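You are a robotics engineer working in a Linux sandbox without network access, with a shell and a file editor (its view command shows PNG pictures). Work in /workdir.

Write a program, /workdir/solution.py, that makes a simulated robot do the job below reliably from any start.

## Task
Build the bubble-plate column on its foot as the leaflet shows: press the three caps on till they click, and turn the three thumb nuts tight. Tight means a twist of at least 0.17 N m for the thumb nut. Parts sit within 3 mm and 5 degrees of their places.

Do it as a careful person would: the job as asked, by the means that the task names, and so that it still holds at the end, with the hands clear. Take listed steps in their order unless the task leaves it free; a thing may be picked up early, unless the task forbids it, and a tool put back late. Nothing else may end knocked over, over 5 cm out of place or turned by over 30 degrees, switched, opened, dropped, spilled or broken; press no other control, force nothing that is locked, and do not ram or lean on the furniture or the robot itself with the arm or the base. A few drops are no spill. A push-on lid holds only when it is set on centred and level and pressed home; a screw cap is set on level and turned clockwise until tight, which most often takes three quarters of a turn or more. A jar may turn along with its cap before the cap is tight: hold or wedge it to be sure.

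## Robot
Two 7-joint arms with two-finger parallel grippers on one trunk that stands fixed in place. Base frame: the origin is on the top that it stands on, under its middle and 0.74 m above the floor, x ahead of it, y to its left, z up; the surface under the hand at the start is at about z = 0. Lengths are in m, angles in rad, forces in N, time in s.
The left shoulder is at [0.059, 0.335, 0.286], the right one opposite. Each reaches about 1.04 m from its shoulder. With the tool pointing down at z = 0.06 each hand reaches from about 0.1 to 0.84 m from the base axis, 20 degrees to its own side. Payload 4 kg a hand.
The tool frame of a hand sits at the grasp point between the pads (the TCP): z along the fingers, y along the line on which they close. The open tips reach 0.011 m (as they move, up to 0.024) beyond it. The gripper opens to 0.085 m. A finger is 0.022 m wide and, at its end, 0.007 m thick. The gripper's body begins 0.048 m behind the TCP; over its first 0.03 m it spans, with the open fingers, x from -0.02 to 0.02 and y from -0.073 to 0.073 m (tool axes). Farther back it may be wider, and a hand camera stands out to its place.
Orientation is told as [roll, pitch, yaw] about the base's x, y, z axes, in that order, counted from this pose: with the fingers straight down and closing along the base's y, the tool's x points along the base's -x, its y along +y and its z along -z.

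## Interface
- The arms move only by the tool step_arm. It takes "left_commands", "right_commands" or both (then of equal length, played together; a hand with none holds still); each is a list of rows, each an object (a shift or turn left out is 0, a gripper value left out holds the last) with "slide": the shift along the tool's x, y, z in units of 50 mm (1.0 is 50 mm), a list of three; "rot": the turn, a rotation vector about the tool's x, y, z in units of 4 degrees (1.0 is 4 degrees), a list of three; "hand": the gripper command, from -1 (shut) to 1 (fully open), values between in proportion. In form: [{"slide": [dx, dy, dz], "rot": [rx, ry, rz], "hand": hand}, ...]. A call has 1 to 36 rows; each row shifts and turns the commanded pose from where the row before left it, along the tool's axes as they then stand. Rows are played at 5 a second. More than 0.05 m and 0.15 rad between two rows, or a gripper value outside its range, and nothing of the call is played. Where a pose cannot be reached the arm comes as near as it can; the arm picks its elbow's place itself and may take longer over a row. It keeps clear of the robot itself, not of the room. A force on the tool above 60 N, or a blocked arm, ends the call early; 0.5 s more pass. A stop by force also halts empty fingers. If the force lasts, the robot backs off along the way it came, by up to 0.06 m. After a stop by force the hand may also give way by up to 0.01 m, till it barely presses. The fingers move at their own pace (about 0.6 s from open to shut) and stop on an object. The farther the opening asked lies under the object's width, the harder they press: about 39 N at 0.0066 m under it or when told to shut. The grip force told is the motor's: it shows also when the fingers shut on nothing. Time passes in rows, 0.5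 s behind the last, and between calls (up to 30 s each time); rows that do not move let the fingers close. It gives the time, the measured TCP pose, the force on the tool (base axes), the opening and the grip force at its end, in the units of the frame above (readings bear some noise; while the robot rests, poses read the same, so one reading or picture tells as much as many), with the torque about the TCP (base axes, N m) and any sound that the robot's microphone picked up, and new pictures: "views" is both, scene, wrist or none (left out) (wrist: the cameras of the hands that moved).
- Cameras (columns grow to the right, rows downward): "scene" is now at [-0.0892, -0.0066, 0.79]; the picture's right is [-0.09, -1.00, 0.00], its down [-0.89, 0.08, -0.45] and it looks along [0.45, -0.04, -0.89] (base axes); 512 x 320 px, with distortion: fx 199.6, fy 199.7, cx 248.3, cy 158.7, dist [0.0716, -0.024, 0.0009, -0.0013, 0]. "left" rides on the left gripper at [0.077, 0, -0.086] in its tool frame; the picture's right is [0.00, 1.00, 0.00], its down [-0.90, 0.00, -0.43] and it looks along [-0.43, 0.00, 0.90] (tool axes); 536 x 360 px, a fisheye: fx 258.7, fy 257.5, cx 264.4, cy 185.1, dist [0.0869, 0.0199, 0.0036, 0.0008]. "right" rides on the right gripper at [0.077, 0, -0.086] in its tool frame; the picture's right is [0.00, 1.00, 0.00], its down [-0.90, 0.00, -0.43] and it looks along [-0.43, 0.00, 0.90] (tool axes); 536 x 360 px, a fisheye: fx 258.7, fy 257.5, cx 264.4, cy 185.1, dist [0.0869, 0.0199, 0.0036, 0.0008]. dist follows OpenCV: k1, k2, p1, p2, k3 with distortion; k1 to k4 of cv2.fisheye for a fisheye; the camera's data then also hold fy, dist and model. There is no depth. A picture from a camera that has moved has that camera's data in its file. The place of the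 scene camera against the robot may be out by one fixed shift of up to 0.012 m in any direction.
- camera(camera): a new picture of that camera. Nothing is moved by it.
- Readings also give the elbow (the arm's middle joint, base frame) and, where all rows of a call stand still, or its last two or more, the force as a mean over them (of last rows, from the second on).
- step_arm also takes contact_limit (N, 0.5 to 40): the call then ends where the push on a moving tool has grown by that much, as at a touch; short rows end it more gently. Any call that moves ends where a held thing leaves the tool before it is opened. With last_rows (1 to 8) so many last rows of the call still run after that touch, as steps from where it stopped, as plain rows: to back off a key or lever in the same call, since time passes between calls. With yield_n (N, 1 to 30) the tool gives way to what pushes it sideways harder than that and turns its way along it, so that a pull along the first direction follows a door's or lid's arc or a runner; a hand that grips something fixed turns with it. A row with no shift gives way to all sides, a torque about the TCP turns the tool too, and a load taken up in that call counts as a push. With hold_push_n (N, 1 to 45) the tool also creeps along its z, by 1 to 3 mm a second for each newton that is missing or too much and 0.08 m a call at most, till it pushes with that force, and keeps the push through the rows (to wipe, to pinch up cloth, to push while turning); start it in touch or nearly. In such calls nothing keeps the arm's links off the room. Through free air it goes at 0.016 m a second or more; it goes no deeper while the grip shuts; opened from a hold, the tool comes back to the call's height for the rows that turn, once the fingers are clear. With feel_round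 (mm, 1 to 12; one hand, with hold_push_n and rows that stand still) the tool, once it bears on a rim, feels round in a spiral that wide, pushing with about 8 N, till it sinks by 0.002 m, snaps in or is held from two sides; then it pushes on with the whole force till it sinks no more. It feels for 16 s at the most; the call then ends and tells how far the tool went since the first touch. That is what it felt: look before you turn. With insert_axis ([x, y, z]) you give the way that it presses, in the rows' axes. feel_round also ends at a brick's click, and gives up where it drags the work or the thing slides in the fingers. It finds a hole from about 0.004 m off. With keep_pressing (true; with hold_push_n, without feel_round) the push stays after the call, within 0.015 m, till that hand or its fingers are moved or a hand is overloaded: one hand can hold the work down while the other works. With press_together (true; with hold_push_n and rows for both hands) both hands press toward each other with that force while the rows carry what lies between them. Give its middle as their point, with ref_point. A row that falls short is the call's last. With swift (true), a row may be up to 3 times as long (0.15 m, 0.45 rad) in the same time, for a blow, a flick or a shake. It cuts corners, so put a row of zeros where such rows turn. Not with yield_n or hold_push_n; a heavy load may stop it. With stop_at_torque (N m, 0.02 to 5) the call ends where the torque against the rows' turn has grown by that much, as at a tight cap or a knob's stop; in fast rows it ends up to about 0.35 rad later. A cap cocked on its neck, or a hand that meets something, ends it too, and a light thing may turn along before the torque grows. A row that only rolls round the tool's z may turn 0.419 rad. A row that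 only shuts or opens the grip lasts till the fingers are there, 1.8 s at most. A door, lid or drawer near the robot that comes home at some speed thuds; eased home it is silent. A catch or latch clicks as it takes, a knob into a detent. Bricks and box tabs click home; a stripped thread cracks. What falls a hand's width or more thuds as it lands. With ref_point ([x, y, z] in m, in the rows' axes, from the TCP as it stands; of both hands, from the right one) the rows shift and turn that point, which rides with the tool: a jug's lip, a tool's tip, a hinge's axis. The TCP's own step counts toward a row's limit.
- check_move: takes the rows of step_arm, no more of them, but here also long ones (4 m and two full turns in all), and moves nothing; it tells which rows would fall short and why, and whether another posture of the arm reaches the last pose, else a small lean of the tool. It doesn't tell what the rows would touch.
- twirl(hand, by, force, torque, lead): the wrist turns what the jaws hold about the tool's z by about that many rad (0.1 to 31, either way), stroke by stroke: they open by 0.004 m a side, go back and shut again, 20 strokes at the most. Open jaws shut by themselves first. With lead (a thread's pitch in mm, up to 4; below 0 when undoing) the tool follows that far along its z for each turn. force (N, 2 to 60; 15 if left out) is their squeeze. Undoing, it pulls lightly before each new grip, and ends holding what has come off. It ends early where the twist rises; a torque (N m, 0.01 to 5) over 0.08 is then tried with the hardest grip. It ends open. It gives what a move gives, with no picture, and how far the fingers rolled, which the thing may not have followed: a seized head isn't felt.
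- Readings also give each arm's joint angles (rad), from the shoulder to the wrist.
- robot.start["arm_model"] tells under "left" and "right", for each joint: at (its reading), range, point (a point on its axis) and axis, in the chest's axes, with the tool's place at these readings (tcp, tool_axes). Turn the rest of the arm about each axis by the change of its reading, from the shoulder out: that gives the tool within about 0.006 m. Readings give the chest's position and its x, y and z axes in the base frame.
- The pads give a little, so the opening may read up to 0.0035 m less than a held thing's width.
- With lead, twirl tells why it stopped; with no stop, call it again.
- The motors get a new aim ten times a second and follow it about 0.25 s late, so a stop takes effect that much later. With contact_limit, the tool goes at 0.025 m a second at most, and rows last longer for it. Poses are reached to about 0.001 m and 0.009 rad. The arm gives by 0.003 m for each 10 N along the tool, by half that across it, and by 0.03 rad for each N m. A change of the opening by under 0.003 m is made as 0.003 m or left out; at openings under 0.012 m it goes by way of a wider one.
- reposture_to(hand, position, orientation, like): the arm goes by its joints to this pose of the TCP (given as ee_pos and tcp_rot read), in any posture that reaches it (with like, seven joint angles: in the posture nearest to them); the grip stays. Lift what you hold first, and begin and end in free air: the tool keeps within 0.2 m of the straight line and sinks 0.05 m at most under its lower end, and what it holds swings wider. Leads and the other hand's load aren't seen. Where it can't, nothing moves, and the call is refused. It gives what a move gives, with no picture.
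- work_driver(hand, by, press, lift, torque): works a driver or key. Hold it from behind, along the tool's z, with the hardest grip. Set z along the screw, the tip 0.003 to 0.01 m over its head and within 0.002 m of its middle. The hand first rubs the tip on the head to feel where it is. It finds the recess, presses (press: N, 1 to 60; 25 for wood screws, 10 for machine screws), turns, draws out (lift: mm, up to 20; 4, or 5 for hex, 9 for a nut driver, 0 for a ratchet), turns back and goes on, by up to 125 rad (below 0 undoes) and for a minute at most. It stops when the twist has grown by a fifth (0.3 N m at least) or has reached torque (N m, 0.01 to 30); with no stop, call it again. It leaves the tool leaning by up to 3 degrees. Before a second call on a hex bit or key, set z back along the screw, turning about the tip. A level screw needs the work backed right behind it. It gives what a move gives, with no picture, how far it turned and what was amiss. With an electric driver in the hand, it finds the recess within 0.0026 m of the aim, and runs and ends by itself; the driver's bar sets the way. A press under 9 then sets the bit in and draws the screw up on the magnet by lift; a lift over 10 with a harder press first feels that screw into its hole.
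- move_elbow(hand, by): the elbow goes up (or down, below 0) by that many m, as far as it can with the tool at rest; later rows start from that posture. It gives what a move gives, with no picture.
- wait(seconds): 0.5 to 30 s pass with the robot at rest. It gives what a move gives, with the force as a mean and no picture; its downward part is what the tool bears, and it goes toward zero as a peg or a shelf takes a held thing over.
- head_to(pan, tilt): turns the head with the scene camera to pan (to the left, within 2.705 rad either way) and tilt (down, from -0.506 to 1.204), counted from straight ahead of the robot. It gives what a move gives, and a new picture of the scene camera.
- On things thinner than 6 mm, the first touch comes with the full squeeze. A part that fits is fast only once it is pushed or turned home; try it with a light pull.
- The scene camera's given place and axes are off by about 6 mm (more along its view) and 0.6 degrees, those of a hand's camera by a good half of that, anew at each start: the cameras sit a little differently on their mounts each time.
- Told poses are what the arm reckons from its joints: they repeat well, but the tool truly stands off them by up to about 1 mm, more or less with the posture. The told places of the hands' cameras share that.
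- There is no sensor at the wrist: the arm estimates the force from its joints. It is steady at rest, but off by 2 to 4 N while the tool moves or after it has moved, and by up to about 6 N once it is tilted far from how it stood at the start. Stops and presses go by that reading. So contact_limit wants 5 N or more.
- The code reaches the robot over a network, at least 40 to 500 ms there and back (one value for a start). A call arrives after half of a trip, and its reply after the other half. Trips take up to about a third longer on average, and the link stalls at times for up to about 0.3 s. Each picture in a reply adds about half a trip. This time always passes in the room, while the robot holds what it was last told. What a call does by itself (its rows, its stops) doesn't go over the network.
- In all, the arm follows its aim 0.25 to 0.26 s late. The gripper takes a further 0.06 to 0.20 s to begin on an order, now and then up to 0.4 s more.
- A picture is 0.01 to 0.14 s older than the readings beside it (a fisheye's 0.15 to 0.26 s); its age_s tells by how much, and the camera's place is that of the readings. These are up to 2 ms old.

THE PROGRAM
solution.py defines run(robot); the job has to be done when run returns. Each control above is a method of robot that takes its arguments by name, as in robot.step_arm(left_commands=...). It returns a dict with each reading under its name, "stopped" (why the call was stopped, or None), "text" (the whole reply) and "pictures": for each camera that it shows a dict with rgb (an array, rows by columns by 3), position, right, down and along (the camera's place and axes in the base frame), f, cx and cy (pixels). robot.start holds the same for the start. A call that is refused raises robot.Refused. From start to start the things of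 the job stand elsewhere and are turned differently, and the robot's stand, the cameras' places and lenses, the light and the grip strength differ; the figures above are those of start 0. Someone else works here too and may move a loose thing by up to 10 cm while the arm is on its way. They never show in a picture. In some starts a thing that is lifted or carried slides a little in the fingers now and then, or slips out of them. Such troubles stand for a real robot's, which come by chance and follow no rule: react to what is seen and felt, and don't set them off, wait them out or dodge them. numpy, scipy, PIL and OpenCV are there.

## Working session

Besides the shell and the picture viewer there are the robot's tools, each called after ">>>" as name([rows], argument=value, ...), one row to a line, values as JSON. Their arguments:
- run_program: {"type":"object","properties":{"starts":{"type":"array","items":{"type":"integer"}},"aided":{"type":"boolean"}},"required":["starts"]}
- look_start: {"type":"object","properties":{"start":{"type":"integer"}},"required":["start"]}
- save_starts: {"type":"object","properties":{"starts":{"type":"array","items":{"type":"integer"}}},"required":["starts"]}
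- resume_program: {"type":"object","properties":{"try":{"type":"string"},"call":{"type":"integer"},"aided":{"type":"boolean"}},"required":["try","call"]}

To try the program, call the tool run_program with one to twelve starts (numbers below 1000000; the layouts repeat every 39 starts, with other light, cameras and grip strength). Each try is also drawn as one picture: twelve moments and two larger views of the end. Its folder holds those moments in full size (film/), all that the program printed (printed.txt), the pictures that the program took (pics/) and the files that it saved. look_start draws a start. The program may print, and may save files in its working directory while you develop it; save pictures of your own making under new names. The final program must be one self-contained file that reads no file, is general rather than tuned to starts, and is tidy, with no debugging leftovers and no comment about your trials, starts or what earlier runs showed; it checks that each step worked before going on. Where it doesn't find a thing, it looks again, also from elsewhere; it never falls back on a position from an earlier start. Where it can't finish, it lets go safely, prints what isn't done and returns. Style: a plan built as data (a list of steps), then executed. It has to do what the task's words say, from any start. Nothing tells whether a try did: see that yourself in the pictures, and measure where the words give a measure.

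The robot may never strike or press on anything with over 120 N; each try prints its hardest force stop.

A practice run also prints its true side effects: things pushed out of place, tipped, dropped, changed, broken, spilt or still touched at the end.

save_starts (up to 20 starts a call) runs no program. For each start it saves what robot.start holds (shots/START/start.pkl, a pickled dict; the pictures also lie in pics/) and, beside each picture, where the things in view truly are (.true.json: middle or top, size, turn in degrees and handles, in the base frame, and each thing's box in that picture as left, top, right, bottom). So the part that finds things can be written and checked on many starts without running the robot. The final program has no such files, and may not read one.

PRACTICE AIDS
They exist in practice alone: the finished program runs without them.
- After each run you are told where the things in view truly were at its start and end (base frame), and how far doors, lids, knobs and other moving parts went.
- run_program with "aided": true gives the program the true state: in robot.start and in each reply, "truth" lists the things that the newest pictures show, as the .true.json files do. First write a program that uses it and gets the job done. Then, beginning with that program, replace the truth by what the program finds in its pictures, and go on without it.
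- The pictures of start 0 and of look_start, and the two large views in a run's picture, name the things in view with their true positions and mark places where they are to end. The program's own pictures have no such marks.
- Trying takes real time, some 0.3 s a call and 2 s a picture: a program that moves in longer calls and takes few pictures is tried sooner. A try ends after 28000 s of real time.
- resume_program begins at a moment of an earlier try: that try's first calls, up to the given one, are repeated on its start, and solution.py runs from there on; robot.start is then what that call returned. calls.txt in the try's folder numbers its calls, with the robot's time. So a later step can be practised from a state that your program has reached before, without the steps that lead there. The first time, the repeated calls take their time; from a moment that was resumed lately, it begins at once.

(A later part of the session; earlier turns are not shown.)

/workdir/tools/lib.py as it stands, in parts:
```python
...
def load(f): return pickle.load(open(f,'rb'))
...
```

```bash
cd /workdir && cat src/g_world.py src/z_debug.py; cat /tmp/ld2.py; cat /tmp/ld3.py
```

```text
# ---------------------------------------------------------------- what the robot knows

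class World:
    def __init__(self, robot):
        self.robot = robot
        readings = dict(robot.start)
        self.arms = [Arm(robot, name, readings) for name in ("left", "right")]
        self.table = None
        self.fixtures = [Thing(TRUNK, pose())]
        self.column, self.loose = [], []
        self.clutter = np.zeros((0, 3))
        self.seated, self.tried, self.clicked = {}, set(), set()
        self.last_seen = {}

    def other(self, arm):
        return self.arms[arm is self.arms[0]]

    def room(self, arm, but=(), other=None):
        """The room for this arm; unless told where the other one is, it is taken to be parked."""
        things = [thing.skin for thing in self.fixtures + self.column + self.loose if thing not in but]
        return Room(arm, self.table, np.vstack([self.clutter, *things]), other or self.other(arm).berth)

    def travel(self, arm, goal, width=None):
        self.park(self.other(arm))
        self.room(arm).travel(goal, width)

    def park(self, arm):
        """Takes the arm out to its own side, as far as the wall allows."""
        if arm.parked:
            return
        room = self.room(arm, other=self.other(arm).body())
        places = [arm.from_posture([0.29, arm.side * heading * DEG, 0.38, np.pi, 0, 0]) for heading in range(70, -40, -10)]
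        room.travel(next((T for T in places if room.free(T, FULL_OPEN) > 0.02), places[-1]))
        arm.parked, arm.berth = True, arm.body()

    def look(self, arm, target, eye, **wishes):
        """A view of the target from the eye, or None if the arm cannot put its camera there."""
        self.park(self.other(arm))
        room = self.room(arm)
        _, T = room.look_pose(target, eye, **wishes)
        if T is None or room.route(T, FULL_OPEN) is None:
            return None
        room.travel(T, FULL_OPEN)
        return arm.picture()

    def look_round(self, target, height, arms=None, count=3):
        """Views of the target from several sides and from that high over it, by the arm that has it easiest."""
        views = []
        for arm in sorted(arms or self.arms, key=lambda arm: (arm.foot is None, abs(apart(arm.shoulder, target) - 0.48))):
            heading = np.arctan2(*(target - arm.shoulder)[1::-1])
            rolls = np.linspace(70, 290, count)[::1 if arm.present_posture()[3] < np.pi else -1]
            for yaw in heading + rolls * DEG:
                eyes = (target + polar(-0.36 * height, yaw, height * higher) for higher in (1.0, 1.3, 1.7))
                views += itertools.islice(filter(None, (self.look(arm, target, eye, yaw=yaw) for eye in eyes)), 1)
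            if len(views) >= 2:
                break
        return views

    def find_table(self):
        for pan, tilt in ((0, 1.05), (0.4, 1.15), (-0.4, 1.15)):
            self.table = find_table(View(self.robot.head_to(pan=pan, tilt=tilt)["pictures"]["scene"]))
            if self.table is not None:
                return
        raise Trouble("the mat is not to be seen")

    def survey(self, offset=0.0):
        """Views of the whole mat from above the leaflet's height, each by the arm that has it easier."""
        rows = np.linspace(0.48, -0.48, 9) + offset
        spots = [apply(self.table.frame, np.array([-back, row, 0]))
                 for back, order in ((0.27, 1), (0.5, -1)) for row in rows[::order]]
        wishes = {"yaw": yaw_of(self.table.frame) + 90 * DEG, "period": TURN / 2}
        for arm in self.arms:
            self.park(arm)
        rooms = [self.room(arm) for arm in self.arms]
        chosen = [min(rooms, key=lambda room: room.look_pose(spot, spot + 0.405 * UP, haste=0, **wishes)[0]).arm
                  for spot in spots]
        views = [self.look(arm, spot, spot + 0.405 * UP, **wishes)
                 for arm in self.arms for spot, by in zip(spots, chosen) if by is arm]
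        return [view for view in views if view is not None]

    def chart(self, views, spot=None, reach=0.0):
        corners = apply(self.table.frame, ground((-0.8, -0.6), (0.01, 0.61), 0.4).reshape(-1, 3))
        low, high = (corners.min(0), corners.max(0)) if spot is None else (spot - reach, spot + reach)
        chart = Chart(views, self.table, low, high, self.fixtures[1:])
        for thing in self.fixtures + self.column[:1]:
            chart.explain(thing, 0.008 if thing.shape is FOOT else 0.014)
        return chart

    def find_fixtures(self, views):
        leaflet = find_leaflet(self.chart(views), self.table)
        if leaflet is None:
            raise Trouble("the leaflet is not to be seen")
        note("leaflet", tell(leaflet.pose))  #D
        self.fixtures.append(leaflet)

    def circle_foot(self, arm, foot):
        """Close views of the foot, with the hand turned differently for each."""
        heading = np.arctan2(*(foot.pose[:3, 3] - arm.shoulder)[1::-1])
        stations = [(45, 0.22, 0.25, 0), (100, 0.31, 0.1, 0.45), (150, 0.21, 0.3, -0.25),
                    (205, 0.21, 0.2, 0.25), (260, 0.31, 0.35, -0.45), (315, 0.22, 0.25, 0)]
        ring, views = foot.pose[:3, 3] + 0.048 * UP, []
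        for roll, height, ahead, aside in stations[::1 if arm.present_posture()[3] < np.pi else -1]:
            yaw = heading + roll * DEG
            views.append(self.look(arm, ring, ring + height * apply(spin(yaw), np.array([-ahead, aside, 1])), yaw=yaw))
        return [view for view in views if view is not None]

    def find_foot(self, views):
        """Finds the foot, and calibrates each hand's camera on it."""
        for foot in find_foot(self.chart(views), views)[:3]:
            self.clutter = circle(foot.pose[:3, 3] + FOOT.height * UP, ROD_CIRCLE * MM, 5 * MM)[0]
            for arm in sorted(self.arms, key=lambda arm: abs(apart(arm.shoulder, foot.pose) - 0.48)):
                close = self.circle_foot(arm, foot)
                far = best_views([view for view in views if view.arm is arm], foot.pose[:3, 3] + 0.048 * UP, 4)
                fit = calibrate(arm, foot, close + far, 1 * MM if self.column else 20 * MM)
                note("calibrated", arm.name, len(close), len(far), tell(fit.pose), round(fit.support, 2), np.round(arm.camera_fix * np.r_[[1e3] * 7, 1, 1], 1))  #D
                if fit.support < SURE:
                    arm.camera_fix = np.zeros(9)
                    if len(close) >= 3 and not self.column:
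                        break
                elif len(close) >= 3:
                    arm.foot, foot = fit.pose, fit
                    self.column = [fit]
            if self.column:
                self.clutter = np.zeros((0, 3))
                return
        raise Trouble("the foot is not to be seen")

    def missing(self):
        known = self.column + self.loose + [arm.load for arm in self.arms if arm.load]
        return [shape for shape, count in PARTS.items() if sum(thing.shape is shape for thing in known) < count]

    def things(self, but=None):
        return [thing for thing in self.fixtures + self.column + self.loose if thing is not but]

    def lose(self, thing):
        self.last_seen[thing.shape] = thing.middle * [1, 1, 0]
        self.loose = [other for other in self.loose if other is not thing]

    def admit(self, chart, found, least):
        """Takes the best of these finds for the parts that are missing; tells whether it took any."""
        before = len(self.loose)
        for thing in sorted(found, key=lambda thing: -thing.support):
            taken = any(np.linalg.norm(thing.middle - other.middle) < 0.018 for other in self.loose[before:])
            if thing.support > least and thing.shape in self.missing() and not taken:
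                self.loose.append(thing)
                chart.explain(thing)
                note("  found", thing.shape.name, tell(thing.pose), round(thing.support, 2))  #D
        return len(self.loose) > before

    def update(self, views, spot=None, reach=0.0):
        """Brings what is known of the loose things up to date, on the whole mat or round a spot."""
        chart = self.chart(views, spot, reach)
        for thing in list(self.loose):
            if chart.knows(thing.middle[None])[0]:
                others = around(thing.middle, self.things(thing))
                again = fitted([thing, *at_other_levels(thing)], best_views(views, thing.middle + thing.shape.middle, 6, others), disc(4 * MM, MM), others)
                note("  again", thing.shape.name, tell(again.pose), round(again.support, 2))  #D
                if again.support < LIKELY:
                    self.lose(thing)
                    continue
                thing.pose, thing.support = again.pose, again.support
            chart.explain(thing)
        for shape in self.missing():
            if shape.radius > 0.02:
                self.admit(chart, find_large(shape, chart, views, self.things()), LIKELY)
        for thorough in (False, True, True):
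            shapes, found = [shape for shape in self.missing() if shape.radius < 0.02], []
            for blob in chart.blobs() if shapes else ():
                if len(blob) < 200:
                    found += find_small(shapes, blob, views, self.things(), any_way_up=thorough)
                elif thorough and len(blob) < 2500:
                    found += find_small(shapes, blob, views, self.things(), LEVELS)
            if thorough and shapes and len(self.column) == 1 and chart.knows(self.column[0].middle[None])[0]:
                found += find_small(shapes, self.column[0].pose[:3, 3] + disc(0.028, 2 * MM), views, self.things(), (0.008,))
            if not self.admit(chart, found, LIKELY if thorough else SURE) and thorough:
                break
        self.map_clutter(chart, views)

    def map_clutter(self, chart, views):
        """Whatever else stands on the mat: each unexplained place is taken to be as tall as the views allow."""
        base = np.vstack([np.zeros((0, 3)), *chart.blobs()])[::2]
        stacks = [self.clutter[~chart.knows(self.clutter)], base + 0.018 * UP]
        for height in (0.03, 0.045, 0.06):
            for view in views if len(base) else ():
                points = base + height * UP
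                pixels = view.project(points)
                base = base[~view.shows(points, pixels) | (sample(view.tint, pixels[None])[0, :, 0] > 0.1)]
                if len(base) == 0:
                    break
            stacks.append(base + height * UP)
        self.clutter = np.vstack(stacks)

    def take_stock(self):
        self.find_table()
        pickle.dump((self.table.frame, self.table.depth, self.table.length), open("table.pkl", "wb"))  #D
        views = self.survey()
        self.find_fixtures(views)
        self.find_foot(views)
        self.update(views)

    def inspect(self, spot, height=0.19, reach=0.11):
        """Looks closely at a spot on the mat and takes note of what is there."""
        views = self.look_round(spot * [1, 1, 0] + 0.015 * UP, height)
        if views:
            self.update(views, spot, reach)
        return views

    def settle_way_up(self, thing, views):
        """Some parts look much the same whichever way up they are, so every way is tried on them."""
        if thing.shape in TILTS:
            reach = 0.7 * thing.shape.radius
            patch, level = thing.middle * [1, 1, 0] + disc(reach, min(reach / 4, 3 * MM)), thing.skin[:, 2].min()
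            fits = [fit for level in ((0.0, level) if level > 4 * MM else (0.0,))
                    for fit in find_small([thing.shape], patch, views, self.things(thing), (level,), True)]
            best = max(fits, key=lambda fit: fit.support)
            if best.support > thing.support + 0.02:
                thing.pose, thing.support = best.pose, best.support

    def locate(self, shape, near=None):
        """A loose part of this shape with close views of it.

        Looks again, ever more widely, if it is not in its place or the views leave a doubt.
        """
        near, doubted = self.column[0].pose if near is None else near, []
        for offset in (None, None, 0.06, -0.03, 0.03):
            known = [thing for thing in self.loose if thing.shape is shape]
            if known:
                spot = max(known, key=lambda thing: min(thing.support, 0.5) - apart(thing.pose, near)).middle
                views = self.inspect(spot, 0.175 + 0.3 * shape.height)
                found = [thing for thing in self.loose if thing.shape is shape and apart(thing.middle, spot) < 0.02]
                if found and views:
                    self.settle_way_up(found[0], views)
                    if found[0].support > (PLAIN if shape in (CAP, NUT) else SURE):
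                        return found[0], views
                    doubted.append((found[0], views))
                    self.loose.remove(found[0])
            if shape in self.missing():
                if offset is None and shape in self.last_seen:
                    self.inspect(self.last_seen.pop(shape), 0.3, 0.2)
                else:
                    self.update(self.survey(offset or 0.0))
        if not doubted:
            raise Trouble(f"the {shape.name} is not to be found")
        thing, views = max(doubted, key=lambda doubt: doubt[0].support)
        self.loose = [other for other in self.loose if other.shape is not shape or other.support > SURE] + [thing]
        return thing, views


import pickle, time  #D
LOG = open("log.txt", "a", buffering=1) if not __name__.startswith("sol_") else None  #D
SHOTS, TRUTH = [], []; np.set_printoptions(suppress=True, legacy="1.25")  #D
def note(*words):  #D
    print(*words, file=LOG)  #D
def tell(T):  #D
    return f"{np.round(T[:3, 3] / MM, 1)} yaw {yaw_of(T) / DEG:.1f} tilt {tilt_of(T) / DEG:.1f}"  #D
def trace(arm, control, arguments, reply):  #D
    if control == "wait" and not reply.get("heard") and arguments["seconds"] == 0.5: return  #D
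    extra = {k: v for k, v in reply.items() if not k.startswith(("left", "right", "chest", "head pan", "time_s", "text", "pictures", "truth", "stopped"))}  #D
    opts = " ".join(f"{k[0] if k.endswith('commands') else k}={len(v) if k.endswith('commands') else v}" for k, v in arguments.items())  #D
    note(f"      [{reply['time_s']:.0f}] {control} {opts} p {tell(arm.pose @ DOWN)} F {arm.reading('contact_force')} w {arm.width} q {np.round(arm.reading('joint angles'), 1)}", (reply["stopped"] or "")[:110], extra or "")  #D
def trace_view(arm, picture):  #D
    packed = dict(picture, rgb=cv2.imencode(".png", picture["rgb"])[1])  #D
    pickle.dump(dict(pic=packed, hand=arm.name, tool=arm.pose, width=arm.width, fix=arm.camera_fix, truth=list(TRUTH)), open(f"v{len(SHOTS):03d}.pkl", "wb"))  #D
    note(f"      picture v{len(SHOTS):03d} {arm.name}")  #D
    SHOTS.append(0)  #D
def spy(robot):  #D
    class Spy:  #D
        def __getattr__(self, name):  #D
            return getattr(robot, name)  #D
        def camera(self, **arguments):  #D
            reply = robot.camera(**arguments)  #D
            TRUTH[:] = reply.get("truth", [])  #D
            return reply  #D
    return Spy()  #D
def versus(thing):  #D
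    near = [t for t in TRUTH if thing.shape.name in t["name"].split()[-1]]  #D
    if not near: return ""  #D
    t = min(near, key=lambda t: np.linalg.norm(thing.middle - t["centre"]))  #D
    return f"TRUE-EST {np.round((t['centre'] - thing.middle) / MM, 1)} yaw {t['yaw']} tilt {t['tilt']}"  #D
import sys; sys.path.insert(0,'/tmp')
from ld import *
from multiprocessing import Pool
class W: column=[]
FIRM=np.array([0.15*MM,0.3*MM,0.15*MM,0.15*DEG,0.15*DEG,0])
def hyp(v,before):
    shape=before.shape; R=v.tool[:3,:3]
    def fit(T,lee,re=(2,1.5,1.5)): return fit_load(W,None,v,Thing(shape,T),lee,re)
    h0=fit(before.pose,FIRM,(1.5,1.5))
    down=-R[2]; ds=np.arange(1.5,14,0.5)*MM
    lee=FIRM+np.r_[np.abs(down)*0.7*MM,0,0,0]
    h1=max((fit(shifted(before.pose,d*down),lee,(1.5,1.5)) for d in np.arange(1.5,14,1.0)*MM),key=lambda t:t.support)
    now=fit(before.pose,SLIDING)
    shifts = disc(0.012, MM)[:, [0, 2, 1]] @ R.T
    guesses = [slid(Thing(shape, v.tool @ pose(rotation=rot([0, pitch * DEG, 0])) @ before.pose), [v], shifts) for pitch in range(-20, 21, 4)]
    g=max(guesses,key=lambda t:t.support); wide=fit(inverse(v.tool)@g.pose,SLIDING,(3,2,1.5,1.5))
    return h0,h1,max(now,wide,key=lambda t:t.support)
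def work(e):
    shape=getattr(S,e['shape'].upper()); before=Thing(shape,e['pose'],e['support']); out=[]
    for k,(c,t) in enumerate(zip(e['checks'],e['true'])):
        v=view(e['run'],c[0]); H=hyp(v,before)
        if t: out.append((e['run'],c[1],e['shape'],k,c[2],t,before.support,[(h.support,h.middle-before.middle,np.linalg.norm(rotvec(h.pose@inverse(before.pose)))/DEG) for h in H]))
    return out
if __name__=='__main__':
    E=load('/tmp/loads.pkl'); O=sum(Pool(2).map(work,E,8),[]); pickle.dump(O,open('/tmp/loads2.pkl','wb'))
import pickle,numpy as np
O=pickle.load(open('/tmp/loads2.pkl','rb'))
def show(o): print(o[0][:3]+'/'+o[0][9:],o[1],o[2],o[3],'T'*o[4],np.round(o[5][0]*1e3,1),f"t{o[5][1]}/{o[5][2]:.0f} b{o[6]:.2f}",*(f"| {s:.2f} {np.round(d*1e3,1)[[0,2]]} {r:.0f}" for s,d,r in o[7]))
real=[o for o in O if o[5][0][2]>0.002 or o[4]]; rest=[o for o in O if not(o[5][0][2]>0.002 or o[4])]
for o in real: show(o)
print('--- H1 margins'); 
for o in sorted([o for o in rest if np.linalg.norm(o[7][1][1])>0.0012],key=lambda o:o[7][0][0]-o[7][1][0])[:8]: show(o)
print('--- H2 margins')
for o in sorted(rest,key=lambda o:o[7][0][0]-o[7][2][0])[:16]: show(o)
print('--- low H0')
for o in sorted(rest,key=lambda o:o[7][0][0]/o[6])[:6]: show(o)
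```

```bash
cd /workdir && sed -n 425,480p runs/040_start54/log.txt | cut -c1-260; python3 /tmp/ld3.py | cut -c1-170
```

```text
     -> [189.6  22.7  -0.5] yaw -108.0 tilt 0.2 TRUE-EST [-0.6  0.2  1. ] yaw 35.0 tilt 0
      [933] step_arm r=10 contact_limit=8 p [190.6  26.3  33.3] yaw -108.1 tilt 0.4 F [-0.5, 2.3, 0.5] w 0.0355 q [ 1.2  0.6 -0.   2.1  0.1  0.4 -0. ]  
      crept [ 0.3 -0.6  0.4] [-0.02  0.08 -0.12]
      picture v083 right
    track cap [-0.1 -0.   0.3] 0.8 0.8
     -> [189.6  22.8  -0.2] yaw -108.0 tilt 0.2 TRUE-EST [-0.5  0.2  0.7] yaw 35.0 tilt 0
      [936] step_arm r=1 p [190.6  27.4  33.5] yaw -108.1 tilt 0.3 F [-0.5, 2.1, 0.9] w 0.0192 q [ 1.2  0.6 -0.   2.1  0.1  0.5 -0. ]  
      picture v084 right
    held [  4.5   0.4 -33.6] yaw 0.1 tilt 0.1 0.83 planned [  4.    0.  -34.4] yaw 0.0 tilt 0.0 free [  4.3   0.4 -33.2] yaw 0.1 tilt 0.3
      [940] step_arm r=2 p [190.5  27.   36.8] yaw -108.1 tilt 0.3 F [-0.2, 1.1, -1.3] w 0.0192 q [ 1.2  0.6 -0.   2.1  0.1  0.5 -0. ]  
      [942] step_arm r=1 p [190.4  26.9  36.6] yaw -108.1 tilt 0.3 F [-0.3, 1.1, -1.3] w 0.0192 q [ 1.2  0.6 -0.   2.1  0.1  0.5 -0. ]  
      [945] step_arm r=3 p [190.3  27.3  44.4] yaw -108.1 tilt 0.3 F [-0.5, 0.7, -1.9] w 0.0192 q [ 1.2  0.6 -0.   2.1  0.1  0.5 -0. ]  
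      [949] step_arm r=8 p [190.6  27.5 118.8] yaw -108.1 tilt 0.3 F [1.5, 1.1, 0.4] w 0.0192 q [ 1.2  0.4 -0.1  2.   0.1  0.7 -0. ]  
      [954] step_arm r=3 p [190.3  27.4 179. ] yaw -108.1 tilt 0.3 F [1.5, 1.6, -3.4] w 0.0192 q [ 1.2  0.3 -0.1  1.9  0.   0.9 -0. ]  
      [958] step_arm r=17 p [354.9 -19.2 178.7] yaw 152.6 tilt 0.5 F [0.0, 2.5, -0.5] w 0.0192 q [ 1.1  0.4  0.4  1.8 -0.2  1.  -1.1]  
      [959] step_arm r=2 p [354.  -19.1 139.2] yaw 152.7 tilt 0.4 F [0.4, 2.1, -0.4] w 0.0192 q [ 1.1  0.5  0.4  1.8 -0.2  0.9 -1.1]  
      picture v085 right
    load [ 0.1 -0.  -0.2] [-0.  -0.7 -0. ] 0.84 0.71 TRUE-EST [0.3 0.1 0.7] yaw -62.0 tilt 0
      [962] step_arm r=1 p [354.2 -18.9 139.4] yaw 152.7 tilt 0.4 F [0.5, 2.2, -0.3] w 0.0192 q [ 1.1  0.5  0.4  1.8 -0.2  0.9 -1.1]  
      [966] step_arm r=8 contact_limit=8 p [354.5 -20.2 110.1] yaw 152.6 tilt 0.1 F [1.2, 2.0, 1.5] w 0.0192 q [ 1.   0.5  0.3  1.9 -0.2  0.8 -1.1]  
      crept [-0.2  0.4  0.2] [ 0.11 -0.12  0.  ]
      picture v086 right
    load [-3.2 -0.2  5.7] [1.  2.3 0. ] 0.84 0.59 TRUE-EST [0.7 0.4 0.7] yaw -62.0 tilt 0
    SLID
      [971] step_arm r=2 p [359.3 -20.7 110.3] yaw 160.4 tilt 2.5 F [0.5, 1.6, 0.4] w 0.0192 q [ 1.   0.6  0.3  1.8 -0.2  0.8 -0.9]  
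      [973] step_arm r=1 contact_limit=8 p [358.6 -20.3 110.5] yaw 160.8 tilt 2.5 F [0.9, 0.6, 0.3] w 0.0192 q [ 1.   0.6  0.3  1.8 -0.2  0.8 -0.9]  
      crept [ 0.6 -0.3 -0.4] [ 0.14 -0.15  0.18]
      [978] step_arm r=14 contact_limit=6 p [358.9 -20.2  99.5] yaw 160.9 tilt 2.5 F [0.5, -0.2, 2.9] w 0.0192 q [ 1.   0.6  0.3  1.8 -0.2  0.8 -0.9]  
      [981] step_arm r=1 contact_limit=6 p [359.1 -20.2  99.4] yaw 160.9 tilt 2.5 F [0.2, -0.5, 5.2] w 0.0192 q [ 1.   0.6  0.3  1.8 -0.2  0.8 -0.9]  
      [985] step_arm r=20 contact_limit=6 p [360.1 -20.5  97.1] yaw 160.9 tilt 2.5 F [1.4, 0.5, -1.4] w 0.0192 q [ 1.   0.6  0.3  1.8 -0.3  0.8 -0.9] stopped in row 9 (right hand): the force on the tool changed by as much as was asked; the commanded pose now l
    lower [ 0.  -0.2  6.8]
      [998] step_arm r=8 hold_push_n=10 insert_axis=[0.03998933418663416, -0.015986519594700592, 0.9990722117757844] feel_round=4 p [354.6 -19.9  80.5] yaw 161.9 tilt 2.2 F [2.6, 3.2, 0.3] w 0.0192 q [ 1.   0.6  0.3  1.9 -0.3  0.7 -0.9] stopped in row 8 (right
    felt [-4.2  0.3 -9.5]
    lower [-4.2  0.3 -9.5]
TROUBLE nothing bears the cap
      [1002] step_arm r=5 p [354.6 -20.   91.7] yaw 161.9 tilt 2.2 F [1.7, 2.6, -5.8] w 0.0192 q [ 1.   0.6  0.3  1.9 -0.3  0.8 -0.9]  
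      [1003] step_arm r=5 p [354.5 -19.7 137.4] yaw 161.9 tilt 2.2 F [0.7, 1.7, -5.1] w 0.0192 q [ 1.   0.5  0.3  1.8 -0.2  0.9 -0.9]  
      [1006] step_arm r=2 p [354.9 -20.3 180.1] yaw 161.9 tilt 2.2 F [1.6, 2.1, -4.2] w 0.0192 q [ 1.   0.4  0.3  1.7 -0.2  1.  -0.9]  
      [1014] step_arm r=36 p [430.4 157.4 180.8] yaw -28.9 tilt 2.6 F [1.4, 0.3, -4.0] w 0.0192 q [ 0.8  0.8 -0.4  1.   0.3  1.3  1.5]  
      [1016] step_arm r=1 p [432.  162.9 181.1] yaw -24.0 tilt 2.3 F [0.4, -0.3, -3.8] w 0.0192 q [ 0.8  0.9 -0.4  1.   0.3  1.3  1.6]  
      [1017] step_arm r=3 p [431.7 162.6 128.4] yaw -24.1 tilt 2.6 F [-0.2, -0.4, -2.0] w 0.0192 q [ 0.8  0.9 -0.4  1.1  0.4  1.2  1.6]  
      picture v087 right
    load [ 3.4 -0.  -9.2] [-0.   0.7 -0. ] 0.59 0.73 TRUE-EST [-3.1  1.3  9.9] yaw 126.0 tilt 2
    SLID
      [1020] step_arm r=1 p [434.8 162.1 128.1] yaw -24.1 tilt 3.0 F [-1.3, 0.4, -3.2] w 0.0192 q [ 0.8  0.9 -0.4  1.1  0.4  1.2  1.6]  
      [1030] step_arm r=36 contact_limit=8 p [436.3 162.7  52.7] yaw -24.1 tilt 3.4 F [0.2, 1.4, -2.9] w 0.0192 q [ 0.8  1.  -0.4  1.2  0.4  1.   1.5]  
      [1031] step_arm r=4 contact_limit=8 p [436.1 162.8  44.2] yaw -24.1 tilt 3.4 F [0.5, 2.6, -3.1] w 0.0192 q [ 0.8  1.  -0.3  1.2  0.4  1.   1.5]  
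      crept [-1.3 -1.1 -0.7] [ 0.2   0.1  -0.01]
      picture v088 right
    load [ 0.1 -0.  -0.1] [-0.   0.3  0. ] 0.73 0.73 TRUE-EST [-0.4 -0.1  0.8] yaw 126.0 tilt 1
      [1034] step_arm r=1 p [436.1 162.9  44.5] yaw -24.1 tilt 3.4 F [0.5, 2.6, -3.3] w 0.0192 q [ 0.8  1.  -0.3  1.2  0.4  1.   1.5]  
      [1037] step_arm r=2 contact_limit=8 p [434.8 162.1  38.3] yaw -24.0 tilt 3.3 F [0.5, 1.8, -4.3] w 0.0192 q [ 0.8  1.  -0.3  1.2  0.4  1.   1.5]  
      crept [-0.2 -0.1 -0.2] [-0.25  0.15  0.05]
      [1042] step_arm r=10 contact_limit=6 p [434.6 161.9  32.6] yaw -24.0 tilt 3.2 F [1.2, 1.8, -1.6] w 0.0192 q [ 0.8  1.  -0.3  1.2  0.4  1.   1.5] stopped in row 10 (right hand): the force on the tool changed by as much as was asked; the commanded pose now
    lower [-0.1  0.3  2.8]
      [1045] step_arm r=1 p [434.7 162.   32.7] yaw -24.1 tilt 3.2 F [1.2, 1.6, -2.3] w 0.0192 q [ 0.8  1.  -0.3  1.2  0.4  1.   1.5]  
029/9 583 glass 0  [0.2 1.1 3.4] t0/0 b0.51 | 0.34 [-0.   0.1] 0 | 0.56 [-0.3  4. ] 0 | 0.58 [-0.6  4.2] 0
029/9 592 glass 1  [-1.5 -0.7  9.2] t0/0 b0.51 | 0.35 [-0.1  0. ] 0 | 0.56 [-0.2  9.5] 0 | 0.57 [-0.4  9.6] 0
034/16 766 flange 0  [ 0.4 -0.1  4.4] t0/0 b0.81 | 0.30 [-0.  -0.1] 1 | 0.79 [0.  4.2] 0 | 0.79 [0.  4.2] 0
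034/16 772 flange 1  [ 0.2 -0.2  4.7] t0/0 b0.81 | 0.27 [-0. -0.] 0 | 0.78 [0.  4.2] 0 | 0.78 [0.  4.2] 0
034/16 985 nut 0  [-0.8 -0.8  2.7] t0/0 b0.95 | 0.17 [-0. -0.] 0 | 0.85 [-0.   2.8] 0 | 0.86 [-0.1  2.9] 0
034/16 991 nut 1  [ 0.2 -0.9  2.9] t0/1 b0.95 | 0.17 [-0. -0.] 0 | 0.83 [-0.   2.7] 0 | 0.85 [-0.2  3. ] 0
038/4 679 flange 0  [ 0.8  0.6 10.6] t0/0 b0.82 | 0.24 [ 0. -0.] 0 | 0.77 [-0.1 10.3] 2 | 0.77 [-0.1 10.4] 2
038/4 685 flange 1  [1.2 0.8 9.8] t0/0 b0.82 | 0.22 [0.2 0.1] 1 | 0.77 [-0.1 10.4] 1 | 0.78 [-0.1 10.4] 2
039/46 681 glass 0  [-1.   0.6  5.2] t0/0 b0.51 | 0.28 [-0.2 -0. ] 0 | 0.52 [-0.1  5.1] 0 | 0.53 [-0.3  5.3] 0
039/46 687 glass 1  [-0.   0.3  4.9] t0/0 b0.51 | 0.31 [-0.1  0. ] 0 | 0.51 [-0.3  5. ] 0 | 0.53 [-0.5  5.3] 0
039/46 1243 nut 0  [ 0.6 -0.   6.1] t0/1 b0.91 | 0.17 [0. 0.] 0 | 0.77 [-0.   6.3] 0 | 0.77 [-0.2  6.5] 0
039/46 1251 nut 1  [0.8 0.2 5.4] t0/1 b0.91 | 0.19 [-0. -0.] 0 | 0.83 [0.1 6. ] 0 | 0.82 [0.1 6.1] 1
040/54 467 cap 2 T [-0.3  0.5 -3.7] t2/3 b0.84 | 0.25 [-0.1 -0.1] 0 | 0.40 [0.2 6.7] 0 | 0.74 [-0.1 -3.2] 3
040/54 474 cap 3 T [ 0.4  0.2 -3.7] t1/4 b0.84 | 0.30 [-0.1 -0.1] 0 | 0.39 [0.3 6.4] 0 | 0.62 [-2.  -0.9] 13
040/56 509 glass 1  [-0.3 -0.4  4.6] t0/0 b0.54 | 0.37 [ 0.2 -0. ] 0 | 0.51 [-0.   3.9] 0 | 0.52 [0.  4.1] 0
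040/56 687 flange 0  [ 0.1 -0.2  2.4] t0/0 b0.83 | 0.29 [0. 0.] 1 | 0.57 [-0.   2.3] 1 | 0.60 [-0.1  2.3] 1
040/56 693 flange 1  [ 0.6 -0.9  2.2] t0/1 b0.83 | 0.28 [0.1 0.1] 1 | 0.57 [-0.   2.3] 1 | 0.60 [-0.   2.3] 1
040/56 710 flange 2 T [-0.3 -0.4 -0.7] t12/0 b0.83 | 0.30 [ 0.1 -0. ] 0 | 0.24 [-0.   2.4] 0 | 0.59 [-1.3 -0.9] 12
040/56 718 flange 3 T [-1.7 -1.9 -0.8] t0/12 b0.83 | 0.21 [0.  0.1] 0 | 0.24 [1.6 7.7] 0 | 0.63 [-0.8 -1.2] 12
040/60 927 nut 0  [-0.1  0.3  3.2] t0/0 b0.94 | 0.26 [-0. -0.] 0 | 0.70 [-0.   3.3] 0 | 0.72 [-0.1  3.5] 1
040/60 937 nut 1  [0.3 0.3 3.3] t1/1 b0.94 | 0.22 [0. 0.] 0 | 0.86 [0.  3.2] 0 | 0.86 [-0.2  3.5] 0
--- H1 margins
034/9 669 gasket 1  [0.3 0.6 0.8] t1/2 b0.87 | 0.43 [0.1 0.1] 0 | 0.64 [-0.   2.4] 0 | 0.72 [0.1 0.9] 2
034/9 662 gasket 0  [-0.3  0.   0.5] t2/0 b0.87 | 0.45 [0.  0.1] 0 | 0.66 [0.  2.1] 0 | 0.73 [0.1 1.1] 2
038/4 441 cap 1  [ 0.2  1.1 -2. ] t1/1 b0.86 | 0.24 [-0.1 -0.1] 0 | 0.39 [0.  1.3] 0 | 0.80 [-0.5 -0.9] 1
039/49 533 gasket 1  [-1.  -0.8 -0.8] t2/4 b0.90 | 0.36 [0.1 0.1] 0 | 0.50 [0.  1.8] 0 | 0.58 [ 0.4 -0.8] 3
029/9 160 plate 1  [-1.8  0.3  0.8] t0/4 b0.70 | 0.29 [0.  0.2] 0 | 0.43 [-0.6  4. ] 0 | 0.70 [-0.1  1. ] 4
029/9 154 plate 0  [-1.1  0.9  0.7] t4/0 b0.70 | 0.31 [-0.1  0.1] 1 | 0.44 [-0.3  1.8] 1 | 0.69 [0.2 1.1] 5
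034/9 228 pipe 1  [0.4 1.2 1.2] t1/1 b0.76 | 0.55 [0.1 0.1] 0 | 0.68 [-0.   1.4] 0 | 0.71 [-0.3  1.8] 0
040/60 419 cap 0  [-0.5  0.2 -2.8] t0/0 b0.81 | 0.22 [0. 0.] 0 | 0.35 [-0.1  6.9] 0 | 0.79 [-0.2 -2.2] 0
--- H2 margins
040/60 419 cap 0  [-0.5  0.2 -2.8] t0/0 b0.81 | 0.22 [0. 0.] 0 | 0.35 [-0.1  6.9] 0 | 0.79 [-0.2 -2.2] 0
038/4 441 cap 1  [ 0.2  1.1 -2. ] t1/1 b0.86 | 0.24 [-0.1 -0.1] 0 | 0.39 [0.  1.3] 0 | 0.80 [-0.5 -0.9] 1
040/60 425 cap 1  [-1.1  0.7 -3. ] t0/0 b0.81 | 0.28 [0. 0.] 0 | 0.38 [-0.   6.3] 0 | 0.75 [ 0.5 -3.1] 0
038/4 433 cap 0  [ 0.3  1.  -1.8] t0/0 b0.86 | 0.33 [-0.2 -0.1] 0 | 0.33 [-0.   7.9] 0 | 0.75 [-0.8 -0.4] 1
029/9 160 plate 1  [-1.8  0.3  0.8] t0/4 b0.70 | 0.29 [0.  0.2] 0 | 0.43 [-0.6  4. ] 0 | 0.70 [-0.1  1. ] 4
029/9 154 plate 0  [-1.1  0.9  0.7] t4/0 b0.70 | 0.31 [-0.1  0.1] 1 | 0.44 [-0.3  1.8] 1 | 0.69 [0.2 1.1] 5
034/9 669 gasket 1  [0.3 0.6 0.8] t1/2 b0.87 | 0.43 [0.1 0.1] 0 | 0.64 [-0.   2.4] 0 | 0.72 [0.1 0.9] 2
034/9 662 gasket 0  [-0.3  0.   0.5] t2/0 b0.87 | 0.45 [0.  0.1] 0 | 0.66 [0.  2.1] 0 | 0.73 [0.1 1.1] 2
039/47 833 nut 0  [-0.5 -0.3 -0. ] t0/1 b0.83 | 0.58 [-0.1 -0.1] 0 | 0.54 [-0.  -0.1] 0 | 0.84 [-0.5 -0.1] 3
039/49 527 gasket 0  [-1.2  0.3  0.1] t3/1 b0.90 | 0.40 [0.1 0.2] 0 | 0.51 [0.1 1.6] 0 | 0.64 [ 0.2 -0.4] 3
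039/42 275 cap 0  [-0.8 -1.2  0. ] t0/2 b0.63 | 0.58 [-0. -0.] 0 | 0.59 [-0.1  0.1] 0 | 0.81 [-1.3  1.4] 2
039/49 533 gasket 1  [-1.  -0.8 -0.8] t2/4 b0.90 | 0.36 [0.1 0.1] 0 | 0.50 [0.  1.8] 0 | 0.58 [ 0.4 -0.8] 3
040/54 226 pipe 0  [ 0.3 -0.1 -0.9] t0/2 b0.60 | 0.37 [0. 0.] 0 | 0.41 [-0.   1.1] 0 | 0.59 [-0.1 -0.7] 2
040/54 234 pipe 1  [-0.6  0.1 -0.4] t3/4 b0.60 | 0.39 [-0.1 -0.1] 0 | 0.36 [-0.1  2.9] 0 | 0.61 [-0.5  0.1] 1
034/4 446 cap 1  [ 0.   0.4 -1.2] t0/0 b0.83 | 0.54 [-0.2 -0.2] 0 | 0.38 [-0.1  8.5] 0 | 0.75 [-0.7  0.1] 0
039/46 353 cap 0  [0.1 0.  0.4] t0/2 b0.63 | 0.58 [ 0. -0.] 0 | 0.47 [-0.   1.8] 0 | 0.78 [ 1.3 -1.2] 2
--- low H0
040/60 419 cap 0  [-0.5  0.2 -2.8] t0/0 b0.81 | 0.22 [0. 0.] 0 | 0.35 [-0.1  6.9] 0 | 0.79 [-0.2 -2.2] 0
038/4 441 cap 1  [ 0.2  1.1 -2. ] t1/1 b0.86 | 0.24 [-0.1 -0.1] 0 | 0.39 [0.  1.3] 0 | 0.80 [-0.5 -0.9] 1
040/60 425 cap 1  [-1.1  0.7 -3. ] t0/0 b0.81 | 0.28 [0. 0.] 0 | 0.38 [-0.   6.3] 0 | 0.75 [ 0.5 -3.1] 0
038/4 433 cap 0  [ 0.3  1.  -1.8] t0/0 b0.86 | 0.33 [-0.2 -0.1] 0 | 0.33 [-0.   7.9] 0 | 0.75 [-0.8 -0.4] 1
039/49 533 gasket 1  [-1.  -0.8 -0.8] t2/4 b0.90 | 0.36 [0.1 0.1] 0 | 0.50 [0.  1.8] 0 | 0.58 [ 0.4 -0.8] 3
029/9 160 plate 1  [-1.8  0.3  0.8] t0/4 b0.70 | 0.29 [0.  0.2] 0 | 0.43 [-0.6  4. ] 0 | 0.70 [-0.1  1. ] 4
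```

```bash
cd /workdir && grep -n "\[998\]" runs/040_start54/log.txt | cut -c150-600; python3 - <<'E'
import pickle,numpy as np
O=pickle.load(open('/tmp/loads2.pkl','rb'))
def show(o): print(o[0][:3]+'/'+o[0][9:],o[1],o[2],o[3],'T'*o[4],np.round(o[5][0]*1e3,1),f"t{o[5][1]}/{o[5][2]:.0f} b{o[6]:.2f}",*(f"| {s:.2f} {np.round(d*1e3,1)[[0,2]]} {r:.0f}" for s,d,r in o[7]))
for o in O:
    if o[0].startswith('040') and o[0].endswith('54') and o[2]=='cap': show(o)
for pen in ((0,.1,.2),(0,.1,.25),(0,.1,.3)):
    n=[0,0,0]
    print(pen)
    for o in O:
        k=int(np.argmax([h[0]-p for h,p in zip(o[7],pen)])); n[k]+=1
        real=o[5][0][2]>0.002 or o[4]
        if k and not real and pen[2]==.2: show(o)
    print(n)
E
grep -n "TROUBLE\|STEP\|grasp .*(" runs/040_start58/log.txt | cut -c1-220 | tail -20
```

```text
 80.5] yaw 161.9 tilt 2.2 F [2.6, 3.2, 0.3] w 0.0192 q [ 1.   0.6  0.3  1.9 -0.3  0.7 -0.9] stopped in row 8 (right hand): it sank and bears again, or is held from two sides; the commanded pose is now t {'the right tool went since the first touch': [-0.0043, 0.0005, -0.0118], 'heard': 'snap'}
040/54 302 cap 0  [ 0.1 -0.2 -0.4] t0/0 b0.76 | 0.58 [-0.1 -0.1] 0 | 0.48 [-0.1  0.1] 0 | 0.66 [-0.  -0.5] 1
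040/54 307 cap 1  [ 0.7  0.  -0.7] t0/0 b0.76 | 0.46 [-0.1 -0.1] 0 | 0.35 [0.  5.9] 0 | 0.57 [ 0.2 -0.5] 1
040/54 374 cap 0  [-0.1  0.2 -0. ] t0/0 b0.73 | 0.70 [-0.  0.] 0 | 0.73 [-0.1  0.2] 0 | 0.82 [-1.1  1.6] 0
040/54 379 cap 1  [-0.3 -0.2 -0.3] t0/0 b0.73 | 0.67 [0. 0.] 0 | 0.69 [-0.1  0.3] 0 | 0.70 [-0.6  1. ] 0
040/54 442 cap 0  [ 0.2  0.4 -0.1] t0/1 b0.84 | 0.69 [-0. -0.] 0 | 0.67 [-0.1  0.2] 0 | 0.71 [ 0.  -0.2] 1
040/54 447 cap 1  [ 0.4 -0.1 -0.1] t0/0 b0.84 | 0.51 [0. 0.] 0 | 0.50 [-0.1  0.6] 0 | 0.60 [-3.3  5.7] 2
040/54 467 cap 2 T [-0.3  0.5 -3.7] t2/3 b0.84 | 0.25 [-0.1 -0.1] 0 | 0.40 [0.2 6.7] 0 | 0.74 [-0.1 -3.2] 3
040/54 474 cap 3 T [ 0.4  0.2 -3.7] t1/4 b0.84 | 0.30 [-0.1 -0.1] 0 | 0.39 [0.3 6.4] 0 | 0.62 [-2.  -0.9] 13
(0, 0.1, 0.2)
029/9 154 plate 0  [-1.1  0.9  0.7] t4/0 b0.70 | 0.31 [-0.1  0.1] 1 | 0.44 [-0.3  1.8] 1 | 0.69 [0.2 1.1] 5
029/9 160 plate 1  [-1.8  0.3  0.8] t0/4 b0.70 | 0.29 [0.  0.2] 0 | 0.43 [-0.6  4. ] 0 | 0.70 [-0.1  1. ] 4
034/4 446 cap 1  [ 0.   0.4 -1.2] t0/0 b0.83 | 0.54 [-0.2 -0.2] 0 | 0.38 [-0.1  8.5] 0 | 0.75 [-0.7  0.1] 0
034/9 228 pipe 1  [0.4 1.2 1.2] t1/1 b0.76 | 0.55 [0.1 0.1] 0 | 0.68 [-0.   1.4] 0 | 0.71 [-0.3  1.8] 0
034/9 662 gasket 0  [-0.3  0.   0.5] t2/0 b0.87 | 0.45 [0.  0.1] 0 | 0.66 [0.  2.1] 0 | 0.73 [0.1 1.1] 2
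034/9 669 gasket 1  [0.3 0.6 0.8] t1/2 b0.87 | 0.43 [0.1 0.1] 0 | 0.64 [-0.   2.4] 0 | 0.72 [0.1 0.9] 2
037/25 1248 nut 0  [ 0.7 -0.   0.1] t105/104 b0.62 | 0.40 [-0. -0.] 0 | 0.57 [0.3 0.7] 0 | 0.60 [ 2.5 -3.1] 0
037/25 1254 nut 1  [ 0.6 -0.   0.7] t105/104 b0.62 | 0.49 [0.2 0.1] 0 | 0.64 [0.3 0.6] 0 | 0.66 [0.3 0.4] 2
038/4 433 cap 0  [ 0.3  1.  -1.8] t0/0 b0.86 | 0.33 [-0.2 -0.1] 0 | 0.33 [-0.   7.9] 0 | 0.75 [-0.8 -0.4] 1
038/4 441 cap 1  [ 0.2  1.1 -2. ] t1/1 b0.86 | 0.24 [-0.1 -0.1] 0 | 0.39 [0.  1.3] 0 | 0.80 [-0.5 -0.9] 1
039/42 275 cap 0  [-0.8 -1.2  0. ] t0/2 b0.63 | 0.58 [-0. -0.] 0 | 0.59 [-0.1  0.1] 0 | 0.81 [-1.3  1.4] 2
039/46 353 cap 0  [0.1 0.  0.4] t0/2 b0.63 | 0.58 [ 0. -0.] 0 | 0.47 [-0.   1.8] 0 | 0.78 [ 1.3 -1.2] 2
039/47 833 nut 0  [-0.5 -0.3 -0. ] t0/1 b0.83 | 0.58 [-0.1 -0.1] 0 | 0.54 [-0.  -0.1] 0 | 0.84 [-0.5 -0.1] 3
039/49 527 gasket 0  [-1.2  0.3  0.1] t3/1 b0.90 | 0.40 [0.1 0.2] 0 | 0.51 [0.1 1.6] 0 | 0.64 [ 0.2 -0.4] 3
039/49 533 gasket 1  [-1.  -0.8 -0.8] t2/4 b0.90 | 0.36 [0.1 0.1] 0 | 0.50 [0.  1.8] 0 | 0.58 [ 0.4 -0.8] 3
040/54 226 pipe 0  [ 0.3 -0.1 -0.9] t0/2 b0.60 | 0.37 [0. 0.] 0 | 0.41 [-0.   1.1] 0 | 0.59 [-0.1 -0.7] 2
040/54 234 pipe 1  [-0.6  0.1 -0.4] t3/4 b0.60 | 0.39 [-0.1 -0.1] 0 | 0.36 [-0.1  2.9] 0 | 0.61 [-0.5  0.1] 1
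040/60 419 cap 0  [-0.5  0.2 -2.8] t0/0 b0.81 | 0.22 [0. 0.] 0 | 0.35 [-0.1  6.9] 0 | 0.79 [-0.2 -2.2] 0
040/60 425 cap 1  [-1.1  0.7 -3. ] t0/0 b0.81 | 0.28 [0. 0.] 0 | 0.38 [-0.   6.3] 0 | 0.75 [ 0.5 -3.1] 0
[692, 23, 17]
(0, 0.1, 0.25)
[697, 24, 11]
(0, 0.1, 0.3)
[699, 24, 9]
106:STEP slide the plate down the rods
119:  grasp plate ('left', 0.14, 0.0604, '[10.2 -0.  31.6] yaw -0.0 tilt 0.0', 'tool', '[463.9 185.1  49.4] yaw 93.8 tilt 0.6')
173:STEP put the pipe into the plate
187:  grasp pipe ('right', 0.59, 0.0284, '[-0.   0.  62.5] yaw -36.0 tilt 0.0', 'tool', '[176.3 163.8  62.6] yaw -36.0 tilt 0.5')
240:STEP set cap 1 on its riser
257:  grasp cap ('right', 0.82, 0.0356, '[ 1.8  3.6 34.4] yaw -116.0 tilt 0.0', 'tool', '[208.1  -8.1  34. ] yaw -116.0 tilt 0.1')
313:STEP press cap 1 till it clicks
314:STEP set cap 2 on its riser
324:  grasp cap ('left', 1.05, 0.0356, '[ 3.4  2.1 34.4] yaw 32.0 tilt 0.0', 'tool', '[362.6 150.9  33.9] yaw 32.0 tilt 0.2')
381:STEP press cap 2 till it clicks
382:STEP set cap 3 on its riser
394:  grasp cap ('left', 1.19, 0.0356, '[ 4.   0.  34.4] yaw 180.0 tilt 0.0', 'tool', '[558.6 271.4  34.1] yaw 180.0 tilt 0.3')
415:TROUBLE the left arm was stopped in row 3 (left hand): the held thing left the tool; the commanded pose is now the measured one
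419:STEP set cap 3 on its riser
440:  grasp cap ('right', 5.05, 0.0266, '[-19.3  -1.4  25.4] yaw -176.0 tilt 60.0', 'tool', '[545.3 225.9  29.7] yaw 80.4 tilt 30.8')
470:TROUBLE the cap sits badly in the fingers
473:TROUBLE in recovery the cap sits badly in the fingers
476:TROUBLE in recovery the cap sits badly in the fingers
479:TROUBLE in recovery the cap sits badly in the fingers
480:STEP take the hands away
```

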